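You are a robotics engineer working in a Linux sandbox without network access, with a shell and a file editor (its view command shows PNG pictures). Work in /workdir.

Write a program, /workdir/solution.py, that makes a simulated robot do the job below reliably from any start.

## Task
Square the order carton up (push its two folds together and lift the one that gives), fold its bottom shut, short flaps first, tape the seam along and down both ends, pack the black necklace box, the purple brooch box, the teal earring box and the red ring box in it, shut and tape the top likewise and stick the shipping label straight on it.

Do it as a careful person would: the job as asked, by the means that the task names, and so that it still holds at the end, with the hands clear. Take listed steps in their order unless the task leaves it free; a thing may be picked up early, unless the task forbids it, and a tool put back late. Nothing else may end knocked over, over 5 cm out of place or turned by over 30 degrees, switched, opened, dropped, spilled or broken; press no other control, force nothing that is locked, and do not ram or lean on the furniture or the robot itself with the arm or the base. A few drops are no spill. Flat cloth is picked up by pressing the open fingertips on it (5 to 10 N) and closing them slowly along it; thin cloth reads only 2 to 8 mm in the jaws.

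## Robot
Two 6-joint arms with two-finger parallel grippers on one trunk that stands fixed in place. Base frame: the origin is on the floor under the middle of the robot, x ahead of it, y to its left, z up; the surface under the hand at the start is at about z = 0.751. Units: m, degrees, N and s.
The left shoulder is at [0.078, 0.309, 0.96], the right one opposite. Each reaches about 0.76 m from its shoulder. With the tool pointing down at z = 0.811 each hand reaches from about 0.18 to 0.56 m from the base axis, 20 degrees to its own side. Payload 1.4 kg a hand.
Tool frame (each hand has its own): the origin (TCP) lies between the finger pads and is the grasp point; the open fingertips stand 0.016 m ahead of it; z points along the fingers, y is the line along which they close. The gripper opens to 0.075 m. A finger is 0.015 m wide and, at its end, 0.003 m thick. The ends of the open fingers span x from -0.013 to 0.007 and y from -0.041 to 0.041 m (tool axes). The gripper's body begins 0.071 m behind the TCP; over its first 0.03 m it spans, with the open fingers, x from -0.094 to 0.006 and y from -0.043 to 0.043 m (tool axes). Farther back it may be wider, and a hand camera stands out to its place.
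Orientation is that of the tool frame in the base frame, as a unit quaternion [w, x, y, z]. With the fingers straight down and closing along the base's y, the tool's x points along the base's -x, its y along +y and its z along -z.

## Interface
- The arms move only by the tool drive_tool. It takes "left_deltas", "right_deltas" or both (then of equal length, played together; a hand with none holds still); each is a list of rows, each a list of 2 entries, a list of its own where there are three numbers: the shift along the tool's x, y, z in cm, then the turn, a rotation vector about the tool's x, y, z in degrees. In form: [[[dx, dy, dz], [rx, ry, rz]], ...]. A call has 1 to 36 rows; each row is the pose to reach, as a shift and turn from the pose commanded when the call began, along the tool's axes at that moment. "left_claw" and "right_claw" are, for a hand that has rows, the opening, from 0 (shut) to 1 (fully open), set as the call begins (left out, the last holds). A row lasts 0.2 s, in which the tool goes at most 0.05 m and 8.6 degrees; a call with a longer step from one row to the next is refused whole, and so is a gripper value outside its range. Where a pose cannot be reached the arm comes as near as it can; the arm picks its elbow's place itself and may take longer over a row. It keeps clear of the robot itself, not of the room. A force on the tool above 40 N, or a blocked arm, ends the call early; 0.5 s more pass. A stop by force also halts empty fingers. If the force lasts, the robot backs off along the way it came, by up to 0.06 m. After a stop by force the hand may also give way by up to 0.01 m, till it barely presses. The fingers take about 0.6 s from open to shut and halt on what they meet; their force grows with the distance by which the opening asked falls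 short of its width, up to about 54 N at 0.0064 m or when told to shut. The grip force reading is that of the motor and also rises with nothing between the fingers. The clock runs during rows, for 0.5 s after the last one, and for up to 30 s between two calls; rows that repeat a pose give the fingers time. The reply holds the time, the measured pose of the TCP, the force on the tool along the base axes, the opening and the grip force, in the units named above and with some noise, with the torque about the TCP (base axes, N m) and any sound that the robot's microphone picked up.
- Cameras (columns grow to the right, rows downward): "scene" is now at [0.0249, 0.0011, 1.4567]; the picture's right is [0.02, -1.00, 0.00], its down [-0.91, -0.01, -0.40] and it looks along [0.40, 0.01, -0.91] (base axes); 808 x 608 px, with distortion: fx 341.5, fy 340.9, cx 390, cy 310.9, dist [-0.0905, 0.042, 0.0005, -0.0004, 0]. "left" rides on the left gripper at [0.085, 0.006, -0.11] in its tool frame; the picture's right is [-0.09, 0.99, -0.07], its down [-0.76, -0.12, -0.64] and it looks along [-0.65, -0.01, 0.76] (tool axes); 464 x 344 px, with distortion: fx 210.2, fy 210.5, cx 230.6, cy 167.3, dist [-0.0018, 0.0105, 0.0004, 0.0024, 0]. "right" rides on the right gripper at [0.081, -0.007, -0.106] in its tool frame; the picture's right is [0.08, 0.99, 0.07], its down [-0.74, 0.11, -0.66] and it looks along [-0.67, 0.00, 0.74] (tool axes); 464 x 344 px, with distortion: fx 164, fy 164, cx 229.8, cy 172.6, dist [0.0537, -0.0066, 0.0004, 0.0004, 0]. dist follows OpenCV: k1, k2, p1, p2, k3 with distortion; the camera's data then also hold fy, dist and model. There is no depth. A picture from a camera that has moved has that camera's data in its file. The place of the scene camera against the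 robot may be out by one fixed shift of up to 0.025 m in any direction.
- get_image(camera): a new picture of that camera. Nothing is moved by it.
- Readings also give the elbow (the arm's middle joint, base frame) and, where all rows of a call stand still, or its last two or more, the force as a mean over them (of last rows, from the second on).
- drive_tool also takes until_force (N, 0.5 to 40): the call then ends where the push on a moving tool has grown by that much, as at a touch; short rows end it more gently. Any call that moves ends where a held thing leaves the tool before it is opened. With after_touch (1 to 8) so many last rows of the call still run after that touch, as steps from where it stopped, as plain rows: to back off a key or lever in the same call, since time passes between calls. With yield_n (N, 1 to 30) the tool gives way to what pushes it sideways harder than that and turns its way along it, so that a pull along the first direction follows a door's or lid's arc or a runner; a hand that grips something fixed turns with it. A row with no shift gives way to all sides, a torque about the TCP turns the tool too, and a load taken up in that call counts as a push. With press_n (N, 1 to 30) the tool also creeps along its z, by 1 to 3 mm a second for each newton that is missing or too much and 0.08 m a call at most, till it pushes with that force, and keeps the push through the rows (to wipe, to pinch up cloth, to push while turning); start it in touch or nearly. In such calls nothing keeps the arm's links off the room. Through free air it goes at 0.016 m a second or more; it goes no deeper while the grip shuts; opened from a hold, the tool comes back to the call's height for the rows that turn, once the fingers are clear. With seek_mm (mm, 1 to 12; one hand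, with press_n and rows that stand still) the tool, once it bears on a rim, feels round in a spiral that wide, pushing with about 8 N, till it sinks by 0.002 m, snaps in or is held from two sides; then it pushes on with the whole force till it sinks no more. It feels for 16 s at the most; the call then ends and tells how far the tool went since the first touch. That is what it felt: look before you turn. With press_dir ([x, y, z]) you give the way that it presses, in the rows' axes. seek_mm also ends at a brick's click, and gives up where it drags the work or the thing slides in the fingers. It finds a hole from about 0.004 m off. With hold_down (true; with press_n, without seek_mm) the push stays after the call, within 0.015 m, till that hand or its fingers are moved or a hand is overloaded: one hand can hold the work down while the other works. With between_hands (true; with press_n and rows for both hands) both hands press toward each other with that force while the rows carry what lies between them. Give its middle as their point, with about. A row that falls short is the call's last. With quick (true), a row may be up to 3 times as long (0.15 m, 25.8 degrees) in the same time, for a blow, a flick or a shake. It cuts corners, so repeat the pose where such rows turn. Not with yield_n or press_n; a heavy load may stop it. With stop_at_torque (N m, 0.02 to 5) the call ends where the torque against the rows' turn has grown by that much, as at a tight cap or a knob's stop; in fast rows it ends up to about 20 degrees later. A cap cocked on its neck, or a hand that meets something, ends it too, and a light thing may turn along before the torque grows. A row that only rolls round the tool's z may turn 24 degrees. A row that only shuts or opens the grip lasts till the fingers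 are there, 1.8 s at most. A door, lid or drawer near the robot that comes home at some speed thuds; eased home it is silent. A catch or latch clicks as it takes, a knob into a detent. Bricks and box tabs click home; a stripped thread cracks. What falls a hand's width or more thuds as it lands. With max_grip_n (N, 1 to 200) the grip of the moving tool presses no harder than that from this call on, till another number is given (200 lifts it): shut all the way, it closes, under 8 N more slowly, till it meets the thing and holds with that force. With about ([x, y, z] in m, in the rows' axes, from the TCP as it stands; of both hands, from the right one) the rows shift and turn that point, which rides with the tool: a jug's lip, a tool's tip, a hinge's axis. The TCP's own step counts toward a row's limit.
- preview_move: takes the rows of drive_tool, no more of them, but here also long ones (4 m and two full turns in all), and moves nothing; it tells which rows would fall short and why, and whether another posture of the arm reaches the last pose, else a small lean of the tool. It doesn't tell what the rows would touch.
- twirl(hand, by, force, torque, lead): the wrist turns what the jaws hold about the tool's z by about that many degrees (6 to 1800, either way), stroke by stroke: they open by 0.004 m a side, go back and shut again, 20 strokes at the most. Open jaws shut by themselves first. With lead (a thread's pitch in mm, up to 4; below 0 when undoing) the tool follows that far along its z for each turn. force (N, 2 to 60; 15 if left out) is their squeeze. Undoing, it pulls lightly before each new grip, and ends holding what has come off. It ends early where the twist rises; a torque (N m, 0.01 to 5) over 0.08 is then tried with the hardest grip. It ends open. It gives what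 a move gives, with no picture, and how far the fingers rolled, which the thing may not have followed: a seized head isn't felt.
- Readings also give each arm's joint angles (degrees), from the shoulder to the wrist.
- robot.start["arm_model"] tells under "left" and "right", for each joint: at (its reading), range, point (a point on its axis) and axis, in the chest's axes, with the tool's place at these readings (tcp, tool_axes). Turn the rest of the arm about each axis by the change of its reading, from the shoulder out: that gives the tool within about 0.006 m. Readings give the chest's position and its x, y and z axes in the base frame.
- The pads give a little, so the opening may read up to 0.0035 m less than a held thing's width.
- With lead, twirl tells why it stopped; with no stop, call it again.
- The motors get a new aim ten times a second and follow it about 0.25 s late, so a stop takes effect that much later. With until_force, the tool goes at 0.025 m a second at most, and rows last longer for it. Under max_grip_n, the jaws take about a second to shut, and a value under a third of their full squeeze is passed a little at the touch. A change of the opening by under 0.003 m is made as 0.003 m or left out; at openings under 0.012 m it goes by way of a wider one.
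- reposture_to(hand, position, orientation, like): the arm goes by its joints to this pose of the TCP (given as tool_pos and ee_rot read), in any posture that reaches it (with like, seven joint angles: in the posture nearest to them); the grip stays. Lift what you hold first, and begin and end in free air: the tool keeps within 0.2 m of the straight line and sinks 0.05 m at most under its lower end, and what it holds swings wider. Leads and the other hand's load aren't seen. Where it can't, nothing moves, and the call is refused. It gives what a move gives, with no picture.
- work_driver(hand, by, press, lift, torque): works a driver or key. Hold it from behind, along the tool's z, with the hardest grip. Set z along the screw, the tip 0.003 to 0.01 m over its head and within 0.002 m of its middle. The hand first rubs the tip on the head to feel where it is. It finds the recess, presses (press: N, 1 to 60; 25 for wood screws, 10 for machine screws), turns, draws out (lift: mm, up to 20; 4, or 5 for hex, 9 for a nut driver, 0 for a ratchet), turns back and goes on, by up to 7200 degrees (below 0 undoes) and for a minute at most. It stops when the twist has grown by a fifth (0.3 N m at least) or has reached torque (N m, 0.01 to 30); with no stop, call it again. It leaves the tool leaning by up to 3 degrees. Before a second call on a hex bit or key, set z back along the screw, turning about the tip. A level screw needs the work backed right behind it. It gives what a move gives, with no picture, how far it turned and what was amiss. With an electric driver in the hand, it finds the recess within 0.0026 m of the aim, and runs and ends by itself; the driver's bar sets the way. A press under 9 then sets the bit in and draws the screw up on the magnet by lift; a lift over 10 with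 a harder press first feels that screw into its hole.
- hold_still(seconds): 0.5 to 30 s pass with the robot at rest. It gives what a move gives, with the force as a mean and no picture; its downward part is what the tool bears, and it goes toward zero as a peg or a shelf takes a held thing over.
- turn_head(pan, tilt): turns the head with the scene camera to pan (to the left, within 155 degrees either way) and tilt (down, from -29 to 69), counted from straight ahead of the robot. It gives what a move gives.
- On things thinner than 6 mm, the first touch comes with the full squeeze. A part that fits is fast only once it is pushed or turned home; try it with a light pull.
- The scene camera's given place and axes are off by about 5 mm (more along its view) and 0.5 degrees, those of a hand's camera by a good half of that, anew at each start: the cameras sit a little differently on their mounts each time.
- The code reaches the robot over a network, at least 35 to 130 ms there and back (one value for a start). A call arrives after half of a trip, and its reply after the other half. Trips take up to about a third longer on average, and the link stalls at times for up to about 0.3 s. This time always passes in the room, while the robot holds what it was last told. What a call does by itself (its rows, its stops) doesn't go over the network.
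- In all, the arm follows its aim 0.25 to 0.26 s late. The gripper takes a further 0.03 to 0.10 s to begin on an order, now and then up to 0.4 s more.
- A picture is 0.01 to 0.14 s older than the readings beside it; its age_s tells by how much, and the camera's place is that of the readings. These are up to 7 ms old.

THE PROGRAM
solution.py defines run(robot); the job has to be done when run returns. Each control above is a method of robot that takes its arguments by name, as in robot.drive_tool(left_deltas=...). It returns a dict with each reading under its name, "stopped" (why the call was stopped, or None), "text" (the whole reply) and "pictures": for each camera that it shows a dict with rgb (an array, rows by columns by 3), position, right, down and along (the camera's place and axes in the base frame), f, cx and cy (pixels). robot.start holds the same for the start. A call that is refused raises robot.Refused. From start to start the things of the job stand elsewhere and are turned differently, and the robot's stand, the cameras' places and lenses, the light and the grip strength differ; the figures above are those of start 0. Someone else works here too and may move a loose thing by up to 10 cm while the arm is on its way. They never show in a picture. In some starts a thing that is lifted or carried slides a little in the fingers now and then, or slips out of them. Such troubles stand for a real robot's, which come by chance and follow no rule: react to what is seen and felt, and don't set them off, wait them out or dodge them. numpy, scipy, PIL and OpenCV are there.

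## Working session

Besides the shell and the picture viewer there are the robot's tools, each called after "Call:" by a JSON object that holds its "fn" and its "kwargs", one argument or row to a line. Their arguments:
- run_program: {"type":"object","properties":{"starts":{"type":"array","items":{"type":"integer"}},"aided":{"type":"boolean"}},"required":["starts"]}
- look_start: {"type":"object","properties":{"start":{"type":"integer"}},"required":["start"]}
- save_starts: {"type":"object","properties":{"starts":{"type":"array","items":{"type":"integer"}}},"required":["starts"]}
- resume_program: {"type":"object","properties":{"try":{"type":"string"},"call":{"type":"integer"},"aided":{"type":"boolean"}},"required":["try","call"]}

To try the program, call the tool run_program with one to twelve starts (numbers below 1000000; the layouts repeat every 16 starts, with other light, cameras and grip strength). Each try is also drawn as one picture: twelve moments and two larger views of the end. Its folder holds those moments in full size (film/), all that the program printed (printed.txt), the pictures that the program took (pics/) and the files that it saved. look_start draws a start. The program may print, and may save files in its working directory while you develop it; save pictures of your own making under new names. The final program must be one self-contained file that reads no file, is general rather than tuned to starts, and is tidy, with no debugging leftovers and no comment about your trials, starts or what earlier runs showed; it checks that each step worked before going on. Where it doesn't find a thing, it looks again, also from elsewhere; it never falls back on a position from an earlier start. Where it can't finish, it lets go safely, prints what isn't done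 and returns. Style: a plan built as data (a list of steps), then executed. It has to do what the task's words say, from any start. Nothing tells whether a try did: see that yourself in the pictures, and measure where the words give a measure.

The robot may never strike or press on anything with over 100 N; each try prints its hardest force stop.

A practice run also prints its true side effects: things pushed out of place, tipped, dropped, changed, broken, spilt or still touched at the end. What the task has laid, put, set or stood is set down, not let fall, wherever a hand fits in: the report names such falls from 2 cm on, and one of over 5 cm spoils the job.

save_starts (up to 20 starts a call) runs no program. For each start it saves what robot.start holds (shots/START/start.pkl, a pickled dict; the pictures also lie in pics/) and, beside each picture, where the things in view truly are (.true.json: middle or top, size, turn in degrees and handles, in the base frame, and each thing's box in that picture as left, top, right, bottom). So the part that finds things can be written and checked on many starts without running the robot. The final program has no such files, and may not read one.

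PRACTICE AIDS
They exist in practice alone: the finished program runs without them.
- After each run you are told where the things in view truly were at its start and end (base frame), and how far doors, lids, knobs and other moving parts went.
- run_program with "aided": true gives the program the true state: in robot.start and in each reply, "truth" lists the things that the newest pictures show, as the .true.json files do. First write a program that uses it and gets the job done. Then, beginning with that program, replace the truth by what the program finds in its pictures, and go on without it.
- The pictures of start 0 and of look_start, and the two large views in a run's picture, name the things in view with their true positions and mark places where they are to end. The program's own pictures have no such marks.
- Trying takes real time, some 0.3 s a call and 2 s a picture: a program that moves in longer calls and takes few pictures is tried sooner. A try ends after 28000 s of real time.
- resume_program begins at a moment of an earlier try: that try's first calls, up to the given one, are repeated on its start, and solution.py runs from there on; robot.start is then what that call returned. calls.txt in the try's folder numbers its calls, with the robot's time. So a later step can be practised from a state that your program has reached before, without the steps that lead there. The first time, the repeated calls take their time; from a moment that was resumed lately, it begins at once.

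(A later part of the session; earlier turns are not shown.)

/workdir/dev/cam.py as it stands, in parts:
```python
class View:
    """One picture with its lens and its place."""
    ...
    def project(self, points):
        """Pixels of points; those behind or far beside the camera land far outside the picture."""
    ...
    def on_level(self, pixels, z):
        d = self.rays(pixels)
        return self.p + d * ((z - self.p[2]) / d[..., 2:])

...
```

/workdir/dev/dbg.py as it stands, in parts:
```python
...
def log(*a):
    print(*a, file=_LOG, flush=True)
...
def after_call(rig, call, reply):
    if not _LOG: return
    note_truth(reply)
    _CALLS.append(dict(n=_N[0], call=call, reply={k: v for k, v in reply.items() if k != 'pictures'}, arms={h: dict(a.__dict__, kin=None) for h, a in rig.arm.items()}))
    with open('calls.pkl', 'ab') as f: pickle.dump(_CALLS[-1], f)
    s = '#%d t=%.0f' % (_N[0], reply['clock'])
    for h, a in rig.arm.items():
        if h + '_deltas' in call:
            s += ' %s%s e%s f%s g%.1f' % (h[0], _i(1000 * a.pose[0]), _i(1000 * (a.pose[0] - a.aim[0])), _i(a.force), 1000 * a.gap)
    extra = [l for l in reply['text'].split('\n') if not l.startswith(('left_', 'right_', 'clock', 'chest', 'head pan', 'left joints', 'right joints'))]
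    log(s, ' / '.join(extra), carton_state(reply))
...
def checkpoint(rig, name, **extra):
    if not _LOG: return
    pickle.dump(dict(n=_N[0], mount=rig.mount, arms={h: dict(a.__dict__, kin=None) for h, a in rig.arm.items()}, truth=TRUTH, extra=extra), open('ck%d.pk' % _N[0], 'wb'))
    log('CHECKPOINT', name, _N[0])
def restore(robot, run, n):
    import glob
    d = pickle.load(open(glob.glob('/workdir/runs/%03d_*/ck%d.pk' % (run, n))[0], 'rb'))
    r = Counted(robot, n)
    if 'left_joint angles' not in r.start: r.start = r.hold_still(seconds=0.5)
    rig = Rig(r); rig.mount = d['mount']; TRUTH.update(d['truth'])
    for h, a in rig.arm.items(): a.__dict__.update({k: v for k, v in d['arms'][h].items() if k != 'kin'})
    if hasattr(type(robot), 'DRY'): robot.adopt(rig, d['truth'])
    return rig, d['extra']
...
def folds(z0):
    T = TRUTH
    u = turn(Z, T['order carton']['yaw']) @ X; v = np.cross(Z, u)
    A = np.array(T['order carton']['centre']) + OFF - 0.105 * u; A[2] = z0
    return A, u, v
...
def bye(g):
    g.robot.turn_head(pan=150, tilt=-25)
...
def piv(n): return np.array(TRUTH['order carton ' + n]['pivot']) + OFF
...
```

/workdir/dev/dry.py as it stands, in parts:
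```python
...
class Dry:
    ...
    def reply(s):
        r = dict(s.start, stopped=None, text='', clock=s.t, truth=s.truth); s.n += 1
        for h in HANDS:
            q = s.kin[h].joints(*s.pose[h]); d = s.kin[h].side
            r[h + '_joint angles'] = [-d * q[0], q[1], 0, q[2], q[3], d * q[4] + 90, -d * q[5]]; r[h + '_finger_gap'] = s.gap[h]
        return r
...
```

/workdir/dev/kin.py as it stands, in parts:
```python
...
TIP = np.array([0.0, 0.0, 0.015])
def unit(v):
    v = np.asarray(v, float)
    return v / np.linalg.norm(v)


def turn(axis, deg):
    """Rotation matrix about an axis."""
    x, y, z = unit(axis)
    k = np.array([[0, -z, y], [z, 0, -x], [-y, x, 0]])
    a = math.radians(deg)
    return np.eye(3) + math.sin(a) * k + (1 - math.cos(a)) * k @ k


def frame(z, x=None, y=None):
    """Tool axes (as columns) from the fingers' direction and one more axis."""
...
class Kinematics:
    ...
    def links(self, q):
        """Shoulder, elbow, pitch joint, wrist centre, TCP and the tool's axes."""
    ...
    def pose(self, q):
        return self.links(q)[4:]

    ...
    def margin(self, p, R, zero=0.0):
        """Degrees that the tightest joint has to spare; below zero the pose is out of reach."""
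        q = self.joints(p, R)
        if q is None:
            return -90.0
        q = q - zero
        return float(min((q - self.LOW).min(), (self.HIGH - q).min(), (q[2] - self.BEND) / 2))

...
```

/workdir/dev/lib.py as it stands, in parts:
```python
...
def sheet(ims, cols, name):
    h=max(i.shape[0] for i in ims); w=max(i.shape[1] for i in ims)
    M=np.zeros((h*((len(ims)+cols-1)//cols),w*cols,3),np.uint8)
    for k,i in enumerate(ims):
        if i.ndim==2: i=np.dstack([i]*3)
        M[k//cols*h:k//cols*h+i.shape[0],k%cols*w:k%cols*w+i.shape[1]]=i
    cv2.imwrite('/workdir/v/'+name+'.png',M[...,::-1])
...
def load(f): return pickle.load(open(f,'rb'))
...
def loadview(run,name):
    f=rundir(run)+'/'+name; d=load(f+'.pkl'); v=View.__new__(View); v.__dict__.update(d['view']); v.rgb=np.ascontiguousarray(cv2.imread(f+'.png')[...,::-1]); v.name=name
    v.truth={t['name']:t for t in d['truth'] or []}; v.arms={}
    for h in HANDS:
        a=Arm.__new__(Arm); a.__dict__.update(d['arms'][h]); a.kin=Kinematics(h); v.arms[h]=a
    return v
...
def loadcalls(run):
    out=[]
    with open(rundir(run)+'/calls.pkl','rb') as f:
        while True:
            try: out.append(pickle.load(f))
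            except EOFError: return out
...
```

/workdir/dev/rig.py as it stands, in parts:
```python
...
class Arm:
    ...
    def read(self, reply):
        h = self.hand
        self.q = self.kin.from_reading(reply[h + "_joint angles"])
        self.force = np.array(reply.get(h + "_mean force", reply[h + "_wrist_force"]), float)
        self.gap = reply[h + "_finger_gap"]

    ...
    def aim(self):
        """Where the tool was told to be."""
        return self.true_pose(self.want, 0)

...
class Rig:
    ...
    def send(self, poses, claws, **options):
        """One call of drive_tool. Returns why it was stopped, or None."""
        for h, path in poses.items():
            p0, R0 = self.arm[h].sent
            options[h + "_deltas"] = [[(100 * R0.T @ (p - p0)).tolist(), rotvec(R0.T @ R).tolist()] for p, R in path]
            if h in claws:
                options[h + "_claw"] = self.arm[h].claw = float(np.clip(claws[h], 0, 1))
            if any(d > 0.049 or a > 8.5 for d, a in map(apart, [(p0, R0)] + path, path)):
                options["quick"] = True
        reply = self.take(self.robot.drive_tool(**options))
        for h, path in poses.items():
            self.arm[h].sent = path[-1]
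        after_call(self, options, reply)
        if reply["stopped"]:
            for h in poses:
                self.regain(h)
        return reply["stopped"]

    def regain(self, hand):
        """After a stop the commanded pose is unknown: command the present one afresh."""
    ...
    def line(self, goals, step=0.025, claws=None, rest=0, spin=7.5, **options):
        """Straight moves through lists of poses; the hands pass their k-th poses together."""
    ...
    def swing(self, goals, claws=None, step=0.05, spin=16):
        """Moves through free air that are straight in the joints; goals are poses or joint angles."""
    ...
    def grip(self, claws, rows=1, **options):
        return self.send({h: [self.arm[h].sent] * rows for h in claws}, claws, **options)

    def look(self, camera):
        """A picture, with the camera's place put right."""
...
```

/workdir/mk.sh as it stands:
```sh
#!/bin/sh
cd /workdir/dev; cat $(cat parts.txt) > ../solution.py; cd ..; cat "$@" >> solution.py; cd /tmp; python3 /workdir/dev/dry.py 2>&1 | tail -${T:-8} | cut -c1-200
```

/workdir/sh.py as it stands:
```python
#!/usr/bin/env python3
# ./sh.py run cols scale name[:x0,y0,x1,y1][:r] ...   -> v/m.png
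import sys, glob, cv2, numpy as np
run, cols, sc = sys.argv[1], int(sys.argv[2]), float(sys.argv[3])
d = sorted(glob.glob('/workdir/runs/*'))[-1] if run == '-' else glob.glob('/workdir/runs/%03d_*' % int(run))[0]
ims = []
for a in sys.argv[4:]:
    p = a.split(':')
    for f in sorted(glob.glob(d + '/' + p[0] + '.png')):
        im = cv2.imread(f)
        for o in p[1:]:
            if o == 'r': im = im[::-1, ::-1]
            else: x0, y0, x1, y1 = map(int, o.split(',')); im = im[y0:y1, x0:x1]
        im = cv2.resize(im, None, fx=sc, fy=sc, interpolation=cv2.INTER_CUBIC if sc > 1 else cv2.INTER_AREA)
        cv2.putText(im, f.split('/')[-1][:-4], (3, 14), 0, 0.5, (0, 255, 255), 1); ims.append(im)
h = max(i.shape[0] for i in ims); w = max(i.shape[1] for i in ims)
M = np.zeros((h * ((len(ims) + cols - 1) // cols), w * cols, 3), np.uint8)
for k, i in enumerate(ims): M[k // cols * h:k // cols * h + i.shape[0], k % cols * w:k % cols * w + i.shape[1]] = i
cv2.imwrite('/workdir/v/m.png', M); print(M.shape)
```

```bash
cd /workdir && ./lg 24 200; ./sh.py - 3 1 '05*s:180,80,640,440' '06*s:180,80,640,440' '0*l'
```

```text
/workdir/runs/017_start3/
PIC 041s label[0.595,0.101,0.82] y-95 t0
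#42 t=35 l[456 -7 876] e[0 -3 -1] f[-6 4 -1] g0.0 r[476 -395 878] e[-1 1 -1] f[-9 1 -2] g45.0  gun[0.552,-0.458,0.774] y28 t0 lw=2.0
#43 t=37 l[453 -8 767] e[-2 -1 -1] f[1 0 1] g0.0 r[476 -394 771] e[-1 0 0] f[1 0 2] g45.0  
#44 t=38 l[452 -6 757] e[-5 4 1] f[-7 5 9] g0.0 r[475 -390 759] e[-1 1 -1] f[1 0 2] g45.0  
#45 t=39 r[475 -378 759] e[-1 -2 -1] f[6 -1 -1] g45.0  
#46 t=41 l[450 -7 758] e[-6 3 2] f[-8 9 7] g0.0 r[474 -371 759] e[-1 5 -1] f[6 -7 -1] g45.0  
#47 t=43 l[449 -7 758] e[-7 2 1] f[-8 19 10] g0.0 r[476 -368 775] e[1 8 3] f[2 -15 -1] g45.0  lw=8
#48 t=44 l[449 -7 758] e[-7 2 2] f[-1 14 8] g0.0 r[476 -366 787] e[1 7 4] f[0 -16 0] g45.0  lw=14
#49 t=46 l[449 -8 758] e[-7 2 -1] f[5 4 6] g0.0 r[475 -361 807] e[0 6 2] f[-3 -7 -1] g45.0  lw=22
#50 t=47 l[450 -5 757] e[-6 2 0] f[6 -1 3] g0.0 r[473 -342 843] e[-1 0 -2] f[-2 -5 -2] g45.0  lw=38
#51 t=50 l[451 -2 756] e[-5 4 1] f[4 1 3] g0.0 r[467 -224 895] e[0 2 1] f[-7 -3 0] g45.0  label[0.597,0.103,0.82] y-100 t2 lw=92
#52 t=56 l[454 -3 756] e[-2 3 1] f[1 1 -1] g0.0 r[473 -362 808] e[-2 0 -1] f[1 0 1] g45.0  label[0.598,0.103,0.82] y-100 t5 lw=33
#53 t=58 l[452 42 875] e[-1 -2 0] f[3 -1 -2] g0.0 r[477 -413 908] e[0 0 -1] f[-7 3 -1] g45.0  label[0.592,0.126,0.82] y-123 t0
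#54 t=60 r[333 -462 999] e[1 0 -1] f[4 -1 4] g45.0  
PIC 055s C[0.465,-0.115,0.746] y-87 t0
CHECKPOINT opened 55
7.494274070057685 -3.1492540925995627
(360, 1380, 3)
```

View /workdir/v/m.png

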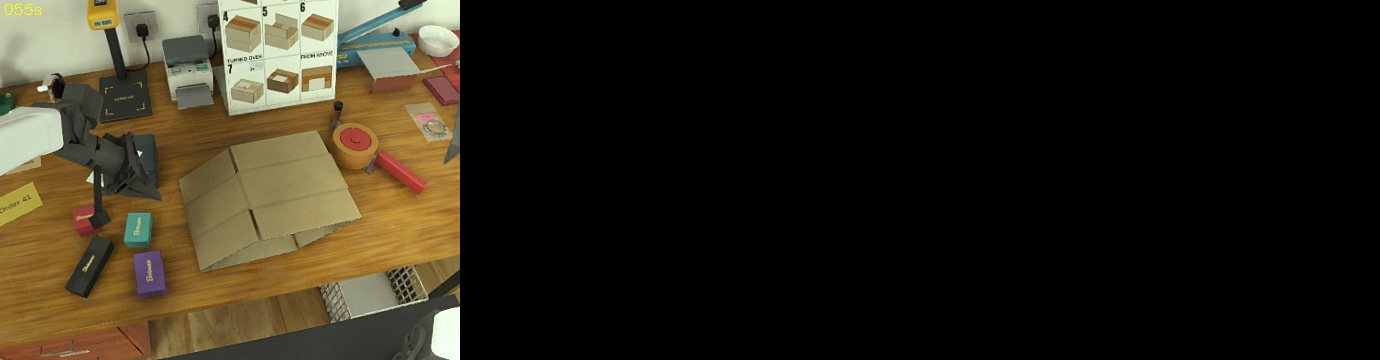

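```bash
cd /workdir && cat > dev/exp12.py <<'E'

def run(robot):
    g, ex = restore(robot, 17, 55); z0 = ex['z0']
    L, Rr = g.arm['left'], g.arm['right']
    A, u, v = folds(z0)
    P = piv('back bottom flap') - 0.058 * v - 0.02 * u
    zt = unit(v + 0.7 * u); R = frame(zt, x=-u)
    log(L.margin((P, R)), L.margin((P - 0.05 * zt, R)))
    g.swing({'left': [(P - 0.05 * zt + 0.1 * Z, R), (P - 0.05 * zt, R)]}, claws={'left': 0.35})
    g.look('left')
    g.line({'left': (P, R)}, step=0.012); g.grip({'left': 0})
    g.look('scene')
    u2 = turn(Z, -15) @ X; M = np.column_stack([u2, -Z, np.cross(u2, -Z)]) @ np.array([u, v, Z])
    P2 = np.array([0.42, -0.1, z0 + 0.2255])
    g.line({'left': [(P + 0.14 * Z, R), (P2 + 0.04 * Z, M @ R)]})
    g.look('scene')
    g.line({'left': (P2, M @ R)}, step=0.01)
    g.look('scene'); checkpoint(g, 'standing', z0=z0)
    w = np.cross(Z, u2); D = P2 - 0.085 * u2; D[2] = z0 + 0.13
    def at(a):
        n = turn(Z, a) @ -u2; R = frame(turn(Z, np.clip(a - 105, -35, 60)) @ X - 0.8 * Z, y=Z)
        return D + 0.12 * n - 0.005 * np.cross(Z, n) - R @ TIP, R
    log([Rr.margin(at(a)) for a in range(30, 151, 15)])
    bye(g)
E
./mk.sh dev/exp12.py
```

```text
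14.568337902658214 6.8799178386321955
[-21.977233757083468, -26.39946015154044, -34.81568703399603, -56.508780270255585, -19.8593645791359, 5.054514841407325, 10.910489405728129, 22.53617116408003, 37.19686995186706]
dry ok: 10 calls, 12 s
```

Call:
{"fn": "resume_program", "kwargs": {
  "try": "017_start3",
  "call": 55,
  "aided": true
}}

```text
start 3: the program ran to its end; ended at 74 s after 10 calls; force stops 0; side effects: none; picture: runs/018_start3/film.png
truly, at the start (base frame, m): order carton middle [0.466, -0.13, 0.746], turned -87.0 degrees; black necklace box middle [0.392, 0.201, 0.759], turned -120.0 degrees; order carton inside top [0.424, -0.132, 0.82], turned -87.0 degrees; purple brooch box middle [0.351, 0.082, 0.761], turned -90.0 degrees; teal earring box middle [0.457, 0.096, 0.76], turned -101.0 degrees; red ring box middle [0.498, 0.204, 0.765], turned -83.0 degrees; shipping label middle [0.595, 0.101, 0.82], turned -95.0 degrees; order carton left bottom flap middle [0.384, -0.101, 0.752], turned to 0.0 degrees (shut 90.0, open 0.0); order carton front bottom flap middle [0.382, -0.133, 0.746], turned to 0.0 degrees (shut 90.0, open 0.0); order carton left wall middle [0.465, -0.097, 0.752], turned to 2.0 degrees (shut 90.0, open 0.0); order carton back bottom flap middle [0.389, -0.278, 0.755], turned to 0.0 degrees (shut 90.0, open 0.0); order carton back wall middle [0.473, -0.274, 0.755], turned to 178.0 degrees (shut 90.0, open 0.0); order carton left top flap middle [0.545, -0.093, 0.752], turned to 0.0 degrees (shut 90.0, open 0.0); order carton front top flap middle [0.55, -0.126, 0.746], turned to 0.0 degrees (shut 90.0, open 0.0); order carton back top flap middle [0.557, -0.271, 0.755], turned to 0.0 degrees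 (shut 90.0, open 0.0); label feeder middle [0.621, 0.098, 0.782], turned -95.0 degrees
truly, at the end (base frame, m): order carton middle [0.465, -0.12, 0.746], turned -87.0 degrees; order carton back bottom flap middle [0.387, -0.253, 0.813], turned to 0.0 degrees (shut 90.0, open 0.0); order carton back wall middle [0.471, -0.25, 0.813], turned to 154.0 degrees (shut 90.0, open 0.0); order carton left bottom flap middle [0.383, -0.083, 0.782], turned to 0.0 degrees (shut 90.0, open 0.0); order carton left wall middle [0.463, -0.079, 0.782], turned to 26.0 degrees (shut 90.0, open 0.0); order carton right bottom flap middle [0.392, -0.294, 0.778], turned to -0.0 degrees (shut 90.0, open 0.0); order carton back top flap middle [0.555, -0.246, 0.813], turned to 0.0 degrees (shut 90.0, open 0.0); order carton front bottom flap middle [0.381, -0.123, 0.747], turned to 0.4 degrees (shut 90.0, open 0.0); order carton right wall middle [0.473, -0.29, 0.779], turned to 26.0 degrees (shut 90.0, open 0.0); order carton front top flap middle [0.549, -0.116, 0.747], turned to 0.1 degrees (shut 90.0, open 0.0); order carton right top flap middle [0.553, -0.287, 0.778], turned to -0.0 degrees (shut 90.0, open 0.0); red tape gun middle [0.552, -0.458, 0.774], turned 28.0 degrees
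truly, parts that move: order carton left bottom flap turns from 90 (shut) to 0 (open) degrees: 0 at the start, 0 to 0 on the way, 0 at the end; order carton front bottom flap turns from 90 (shut) to 0 (open) degrees: 0 at the start, 0 to 0.4 on the way, 0.4 at the end; order carton left wall turns from 90 (shut) to 0 (open) degrees: 2 at the start, 2 to 92.1 on the way, 26 at the end; order carton back bottom flap turns from 90 (shut) to 0 (open) degrees: 0 at the start, 0 to 0 on the way, 0 at the end; order carton back wall turns from 90 (shut) to 0 (open) degrees: 178 at the start, 88 to 178 on the way, 154 at the end; order carton left top flap turns from 90 (shut) to 0 (open) degrees: 0 at the start, 0 to 0 on the way, 0 at the end; order carton front top flap turns from 90 (shut) to 0 (open) degrees: 0 at the start, 0 to 0.1 on the way, 0.1 at the end; order carton back top flap turns from 90 (shut) to 0 (open) degrees: 0 at the start, 0 to 0 on the way, 0 at the end
```

```bash
cd /workdir && ./lg 24 200; ./sh.py - 3 1 '05*s:180,80,640,440' '06*s:180,80,640,440' '0*l'
```

```text
/workdir/runs/018_start3/
14.568337902658214 6.8799178386321955
#56 t=63 l[316 -195 901] e[-2 0 73] f[-1 4 2] g26.0 left hand out of reach, approached as far as the arm can: row 15 (row 15: the arm would meet the robot's body; short by 0.01 m and 0.0 degrees) / th
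PIC 057l 
#58 t=65 l[359 -222 904] e[-1 0 76] f[-3 7 4] g26.0 the left forearm leant on something, up to 10 N 
#59 t=66 l[360 -222 902] e[-1 -1 75] f[-2 5 3] g0.0  
PIC 060s 
#61 t=70 l[400 -143 1070] e[-20 -44 62] f[-1 1 0] g0.0 left hand out of reach, approached as far as the arm can: row 17 (row 17: the arm can't take that pose from this posture; short by 0.01 m and 8.0
PIC 062s 
#63 t=71 l[413 -136 1033] e[-7 -36 64] f[3 -8 4] g0.0  
PIC 064s 
CHECKPOINT standing 64
[-21.977233757083468, -26.39946015154044, -34.81568703399603, -56.508780270255585, -19.8593645791359, 5.054514841407325, 10.910489405728129, 22.53617116408003, 37.19686995186706]
(720, 1392, 3)
```

View /workdir/v/m.png

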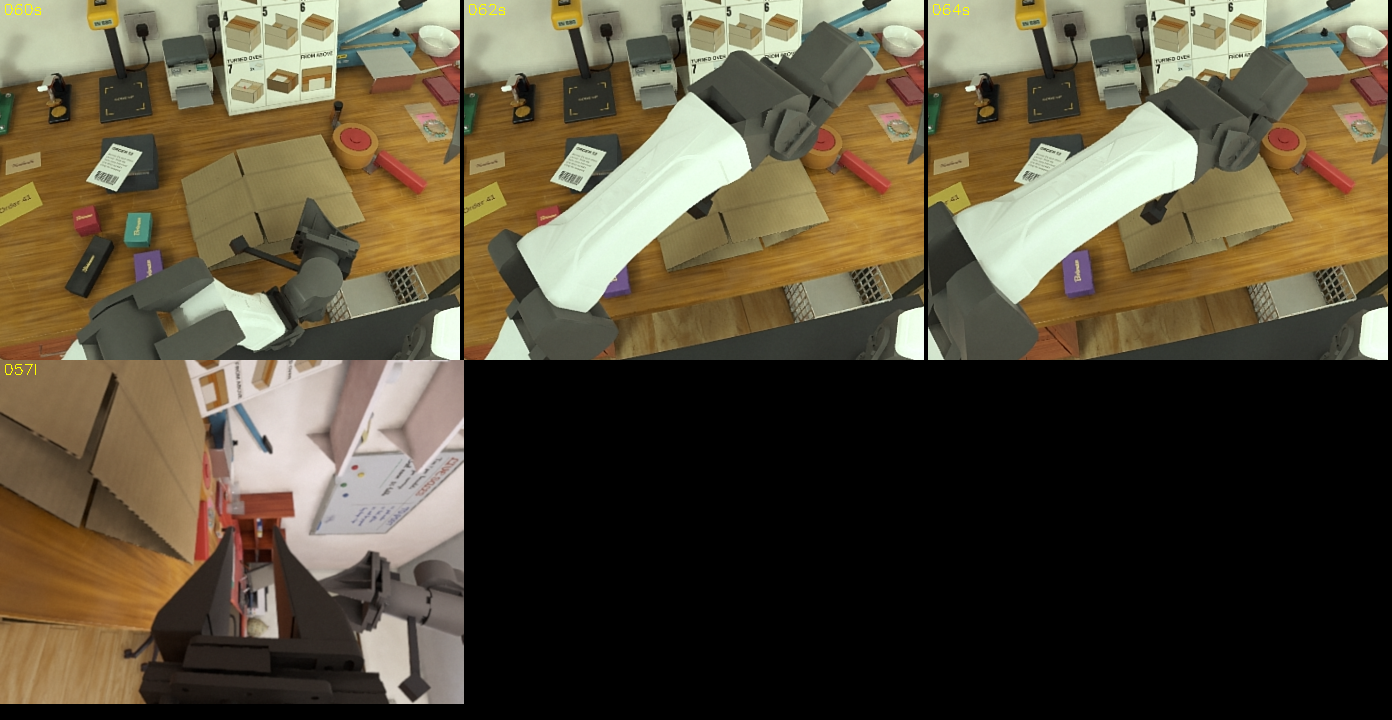

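```bash
cd /workdir && python3 - <<'E'
import sys; sys.path.insert(0,'dev')
from lib import *
for c in loadcalls(18):
    if c['n'] in (56,61): print(c['reply']['stopped'], [l for l in c['reply']['text'].split('\n') if 'reach' in l or 'command' in l or 'row' in l], [k for k in c['reply'] if not k.startswith(('left','right'))])
st=load('shots/0/start.pkl'); v=View(st['pictures']['scene'])
print(v.on_level(np.array([[148,373],[640,381],[103,530],[675,541],[400,379]]),0.893))
s=open('dev/dbg.py').read()
s=s.replace("""    d = pickle.load(open(glob.glob('/workdir/runs/%03d_*/ck%d.pk' % (run, n))[0], 'rb'))
""","""    f = glob.glob('/workdir/runs/%03d_*/ck%d.pk' % (run, n))
    d = pickle.load(open((f or glob.glob('/workdir/runs/%03d_*/ck%d.pk' % base))[0], 'rb'))
    if not f:
        f = open(glob.glob('/workdir/runs/%03d_*/calls.pkl' % run)[0], 'rb')
        while True:
            c = pickle.load(f); d['truth'].update({t['name']: t for t in c['reply'].get('truth') or []})
            if c['n'] == n: d['arms'] = c['arms']; break
""").replace("def restore(robot, run, n):","def restore(robot, run, n, base=(7, 40)):")
open('dev/dbg.py','w').write(s)
s=open('dev/rig.py').read()
s=s.replace('''        if reply["stopped"]:
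            for h in poses:
                self.regain(h)
        return reply["stopped"]''','''        stopped = reply["stopped"] or ("out of reach" in reply["text"] and "out of reach") or None
        if stopped:
            for h in poses:
                self.regain(h)
        return stopped''')
open('dev/rig.py','w').write(s)
E
cat > dev/exp13.py <<'E'

def run(robot):
    g, ex = restore(robot, 15, 80); z0 = ex['z0']
    L, Rr = g.arm['left'], g.arm['right']
    g.look('scene')
    A, u, v = folds(z0)
    P = piv('back bottom flap') - 0.02 * u
    R = frame(-Z + 0.8 * v, x=-v)
    at = lambda a: (P + turn(u, a) @ (-0.055 * v + 0.008 * Z) - R @ TIP, R)
    g.line({'right': (Rr.aim[0] + 0.15 * Z, Rr.aim[1])})
    g.swing({'right': (at(0)[0] + 0.04 * Z, R)}, claws={'right': 0})
    g.line({'right': at(0)})
    for a in (15, 30, 60, 90):
        g.line({'right': [at(b) for b in range(0, a + 1, 15)]}, step=0.008, rest=2)
        g.line({'right': [at(b) for b in range(a, -16, -15)]}, step=0.012, rest=2)
    g.look('scene'); bye(g)
E
./mk.sh dev/exp13.py
```

```text
None ["left hand out of reach, approached as far as the arm can: row 15 (row 15: the arm would meet the robot's body; short by 0.01 m and 0.0 degrees)"] ['stopped', 'text', 'clock', 'the left forearm leant on something, up to 9 N', 'chest position', 'chest axes', 'head pan, tilt', 'truth']
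None ["left hand out of reach, approached as far as the arm can: row 17 (row 17: the arm can't take that pose from this posture; short by 0.01 m and 8.0 degrees)"] ['stopped', 'text', 'clock', 'chest position', 'chest axes', 'head pan, tilt', 'truth']
[[ 0.15   0.422  0.893]
 [ 0.15  -0.427  0.893]
 [-0.082  0.418  0.893]
 [-0.082 -0.412  0.893]
 [ 0.151 -0.014  0.893]]
dry ok: 14 calls, 26 s
```

Call:
{"fn": "resume_program", "kwargs": {
  "try": "015_start3",
  "call": 80,
  "aided": true
}}

```text
start 3: the program ran to its end; ended at 144 s after 14 calls; force stops 0; side effects: order carton left is still touched; order label is still touched; order earring is still touched; picture: runs/019_start3/film.png
truly, at the start (base frame, m): order carton middle [0.466, -0.13, 0.746], turned -87.0 degrees; black necklace box middle [0.392, 0.201, 0.759], turned -120.0 degrees; order carton inside top [0.424, -0.132, 0.82], turned -87.0 degrees; purple brooch box middle [0.351, 0.082, 0.761], turned -90.0 degrees; teal earring box middle [0.457, 0.096, 0.76], turned -101.0 degrees; red ring box middle [0.498, 0.204, 0.765], turned -83.0 degrees; shipping label middle [0.595, 0.101, 0.82], turned -95.0 degrees; order carton left bottom flap middle [0.384, -0.101, 0.752], turned to 0.0 degrees (shut 90.0, open 0.0); order carton front bottom flap middle [0.382, -0.133, 0.746], turned to 0.0 degrees (shut 90.0, open 0.0); order carton left wall middle [0.465, -0.097, 0.752], turned to 2.0 degrees (shut 90.0, open 0.0); order carton back bottom flap middle [0.389, -0.278, 0.755], turned to 0.0 degrees (shut 90.0, open 0.0); order carton back wall middle [0.473, -0.274, 0.755], turned to 178.0 degrees (shut 90.0, open 0.0); order carton left top flap middle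 [0.545, -0.093, 0.752], turned to 0.0 degrees (shut 90.0, open 0.0); order carton front top flap middle [0.55, -0.126, 0.746], turned to 0.0 degrees (shut 90.0, open 0.0); order carton back top flap middle [0.557, -0.271, 0.755], turned to 0.0 degrees (shut 90.0, open 0.0); label feeder middle [0.621, 0.098, 0.782], turned -95.0 degrees
truly, at the end (base frame, m): order carton middle [0.488, -0.128, 0.746], turned -91.0 degrees; order carton inside top [0.446, -0.127, 0.82], turned -91.0 degrees; purple brooch box middle [0.351, 0.082, 0.761], turned -90.0 degrees; teal earring box middle [0.459, 0.093, 0.763], turned -101.0 degrees; red ring box middle [0.498, 0.204, 0.765], turned -83.0 degrees; shipping label middle [0.595, 0.101, 0.82], turned -95.0 degrees; order carton left wall middle [0.489, -0.08, 0.792], turned to 36.2 degrees (shut 90.0, open 0.0); order carton left bottom flap middle [0.408, -0.079, 0.792], turned to 0.0 degrees (shut 90.0, open 0.0); order carton front bottom flap middle [0.404, -0.126, 0.747], turned to 0.9 degrees (shut 90.0, open 0.0); order carton back bottom flap middle [0.402, -0.243, 0.834], turned to 1.6 degrees (shut 90.0, open 0.0); order carton left top flap middle [0.569, -0.082, 0.792], turned to 1.4 degrees (shut 90.0, open 0.0); order carton front top flap middle [0.572, -0.129, 0.747], turned to 0.1 degrees (shut 90.0, open 0.0); order carton back wall middle [0.486, -0.245, 0.835], turned to 143.8 degrees (shut 90.0, open 0.0); order carton right bottom flap middle [0.404, -0.291, 0.789], turned to -1.5 degrees (shut 90.0, open 0.0); label feeder middle [0.621, 0.099, 0.782], turned -95.0 degrees; order carton right wall middle [0.485, -0.292, 0.79], turned to 36.2 degrees (shut 90.0, open 0.0)
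truly, parts that move: order carton left bottom flap turns from 90 (shut) to 0 (open) degrees: 0 at the start, 0 to 0 on the way, 0 at the end; order carton front bottom flap turns from 90 (shut) to 0 (open) degrees: 0 at the start, 0 to 0.9 on the way, 0.9 at the end; order carton left wall turns from 90 (shut) to 0 (open) degrees: 2 at the start, 2 to 122.8 on the way, 36.2 at the end; order carton back bottom flap turns from 90 (shut) to 0 (open) degrees: 0 at the start, 0 to 9 on the way, 1.6 at the end; order carton back wall turns from 90 (shut) to 0 (open) degrees: 178 at the start, 57.2 to 178 on the way, 143.8 at the end; order carton left top flap turns from 90 (shut) to 0 (open) degrees: 0 at the start, 0 to 8.5 on the way, 1.4 at the end; order carton front top flap turns from 90 (shut) to 0 (open) degrees: 0 at the start, 0 to 0.1 on the way, 0.1 at the end; order carton back top flap turns from 90 (shut) to 0 (open) degrees: 0 at the start, -2.6 to 0 on the way, -1.2 at the end
```

```bash
cd /workdir && ./lg 24 200
```

```text
/workdir/runs/019_start3/
PIC 081s C[0.468,-0.14,0.746] y-88 t0 gun[0.552,-0.458,0.774] y28 t0 ktf=-1.3 label[0.595,0.101,0.82] y-95 t0 ltf=1.4 lw=70
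#82 t=116 r[478 -378 959] e[0 0 0] f[-8 2 -2] g45.0  
#83 t=118 r[353 -163 946] e[0 0 0] f[3 2 0] g0.0  
#84 t=119 r[352 -164 906] e[-1 0 0] f[1 0 4] g0.0  
#85 t=121 r[353 -164 895] e[1 0 3] f[0 0 4] g0.0  C[0.471,-0.138,0.747] y-90 t0 kbf=4 lw=68
#86 t=123 r[357 -163 920] e[0 0 0] f[-1 0 -3] g0.0  C[0.471,-0.138,0.746] y-90 t0 fbf=1 kbf=1.6
#87 t=125 r[356 -166 881] e[0 -3 3] f[-2 0 5] g0.0  C[0.477,-0.133,0.747] y-92 t1 kbf=9 lw=61 rbf=-1.9
#88 t=127 r[356 -164 920] e[-1 0 0] f[-1 0 -4] g0.0  C[0.477,-0.133,0.746] y-92 t0 kbf=1.5 lw=60 rbf=-1.5
#89 t=130 r[371 -166 854] e[-2 -3 -1] f[-5 -2 1] g0.0  C[0.482,-0.13,0.746] y-93 t0 kbf=3.3 ktf=-1.2 lw=39 rbf=-1.6
#90 t=133 r[356 -164 919] e[-1 0 -1] f[-1 0 -3] g0.0  kbf=1.6 lw=42
#91 t=137 r[397 -165 842] e[-3 -3 -2] f[-5 -2 1] g0.0  C[0.488,-0.128,0.746] y-91 t0 kbf=2.2 lw=33 rbf=-1.5
#92 t=141 r[356 -164 919] e[0 0 -1] f[-1 0 -4] g0.0  kbf=1.6 lw=36
PIC 093s 
```

```bash
cd /workdir
cat > dev/room.py <<'E'


# ---------------------------------------------------------------- shapes and clearances


def block(centre, axes, size):
    """A box as one row of numbers: middle, axes, half sizes."""
    return np.r_[centre, np.ravel(axes), np.asarray(size) / 2]


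def distances(points, blocks):
    """Distance of each point from the nearest block; below zero inside one."""
    axes = blocks[:, 3:12].reshape(-1, 3, 3)
    over = np.abs(points @ axes - np.einsum("ni,nij->nj", blocks[:, :3], axes)[:, None]) - blocks[:, None, 12:]
    outside = np.maximum(over, 0)
    return (np.sqrt(np.einsum("nmi,nmi->nm", outside, outside)) + np.minimum(over.max(2), 0)).min(0)


def skin(sections, spacing=0.011):
    """Points on a body given by its sections (z, x from, x to, y from, y to)."""
    points = []
    for a, b in zip(sections, sections[1:]):
        for z, x0, x1, y0, y1 in np.linspace(a, b, math.ceil(np.abs(np.subtract(a, b)).max() / spacing) + 1):
            xs, ys = (np.linspace(lo, hi, math.ceil((hi - lo) / spacing) + 1) for lo, hi in ((x0, x1), (y0, y1)))
            points += [(x, y, z) for x in xs for y in ys if x in (x0, x1) or y in (y0, y1)]
    return np.unique(np.round(points, 5), axis=0)


FINGER = skin([(0.015, -0.008, 0.007, 0, 0.003), (0, -0.02, 0.007, 0, 0.006), (-0.02, -0.04, 0.007, 0, 0.012),
               (-0.038, -0.06, 0.007, 0, 0.021), (-0.052, -0.095, 0.007, 0, 0.03)])
PALM = skin([(-0.057, -0.095, 0.007, -0.045, 0.045), (-0.085, -0.095, 0.007, -0.045, 0.045)], 0.016)
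KNOBS = np.array([(-0.044, 0, z, 0.031) for z in (-0.1, -0.125, -0.15, -0.175)]
                 + [(x, 0, -0.122, 0.012) for x in (0, 0.02, 0.04, 0.06)] + [(0.093, 0, -0.12, 0.028)])


def hand_balls(pose, gap):
    """The gripper and its camera as balls (x, y, z, radius)."""
    finger = FINGER + [0, gap / 2, 0]
    points = np.vstack([finger, finger * [1, -1, 1], PALM])
    balls = np.vstack([np.c_[points, np.zeros(len(points))], KNOBS])
    balls[:, :3] = balls[:, :3] @ pose[1].T + pose[0]
    return balls


def link_balls(kin, q):
    """Upper arm, forearm and wrist as balls."""
    shoulder, elbow, pitch, wrist, _, _ = kin.links(q)
    across = turn(Z, q[0])[:, 1]
    corner = elbow + 0.06 * turn(across, kin.BEND - 90) @ unit(pitch - elbow)
    motor = wrist + 0.055 * np.cross(wrist - pitch, across) / kin.WRIST
    return np.vstack([np.linspace(np.r_[a, ra], np.r_[b, rb], n) for a, ra, b, rb, n in (
        ((shoulder + elbow) / 2, 0.04, elbow, 0.05, 4), (corner, 0.045, pitch, 0.04, 8), (pitch, 0.042, motor, 0.042, 3),
        (wrist, 0.036, motor, 0.042, 2))])
E
echo "kin.py rig.py cam.py calib.py room.py dbg.py" > dev/parts.txt
cat > /tmp/o.py <<'E'
import sys; sys.path.insert(0,'dev')
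from lib import *
ims=[]
for run,n,h in ((18,'060s','left'),(18,'064s','left'),(16,'061s','right'),(16,'052s','right')):
    v=loadview(run,n); im=v.rgb.copy(); a=v.arms[h]
    B=np.vstack([link_balls(a.kin,a.q+a.zero)+np.r_[a.shift,0],hand_balls(a.pose,a.gap)])
    for b in B:
        px=v.project(b[:3]); d=(b[:3]-v.p)@v.R[:,2]
        cv2.circle(im,tuple(int(x) for x in px),int(b[3]/d*v.f[0]),(0,255,0),1)
    ims.append(im[100:520,130:808])
sheet(ims,2,'m'); print(len(B))
E
python3 /tmp/o.py
```

```text
444
```

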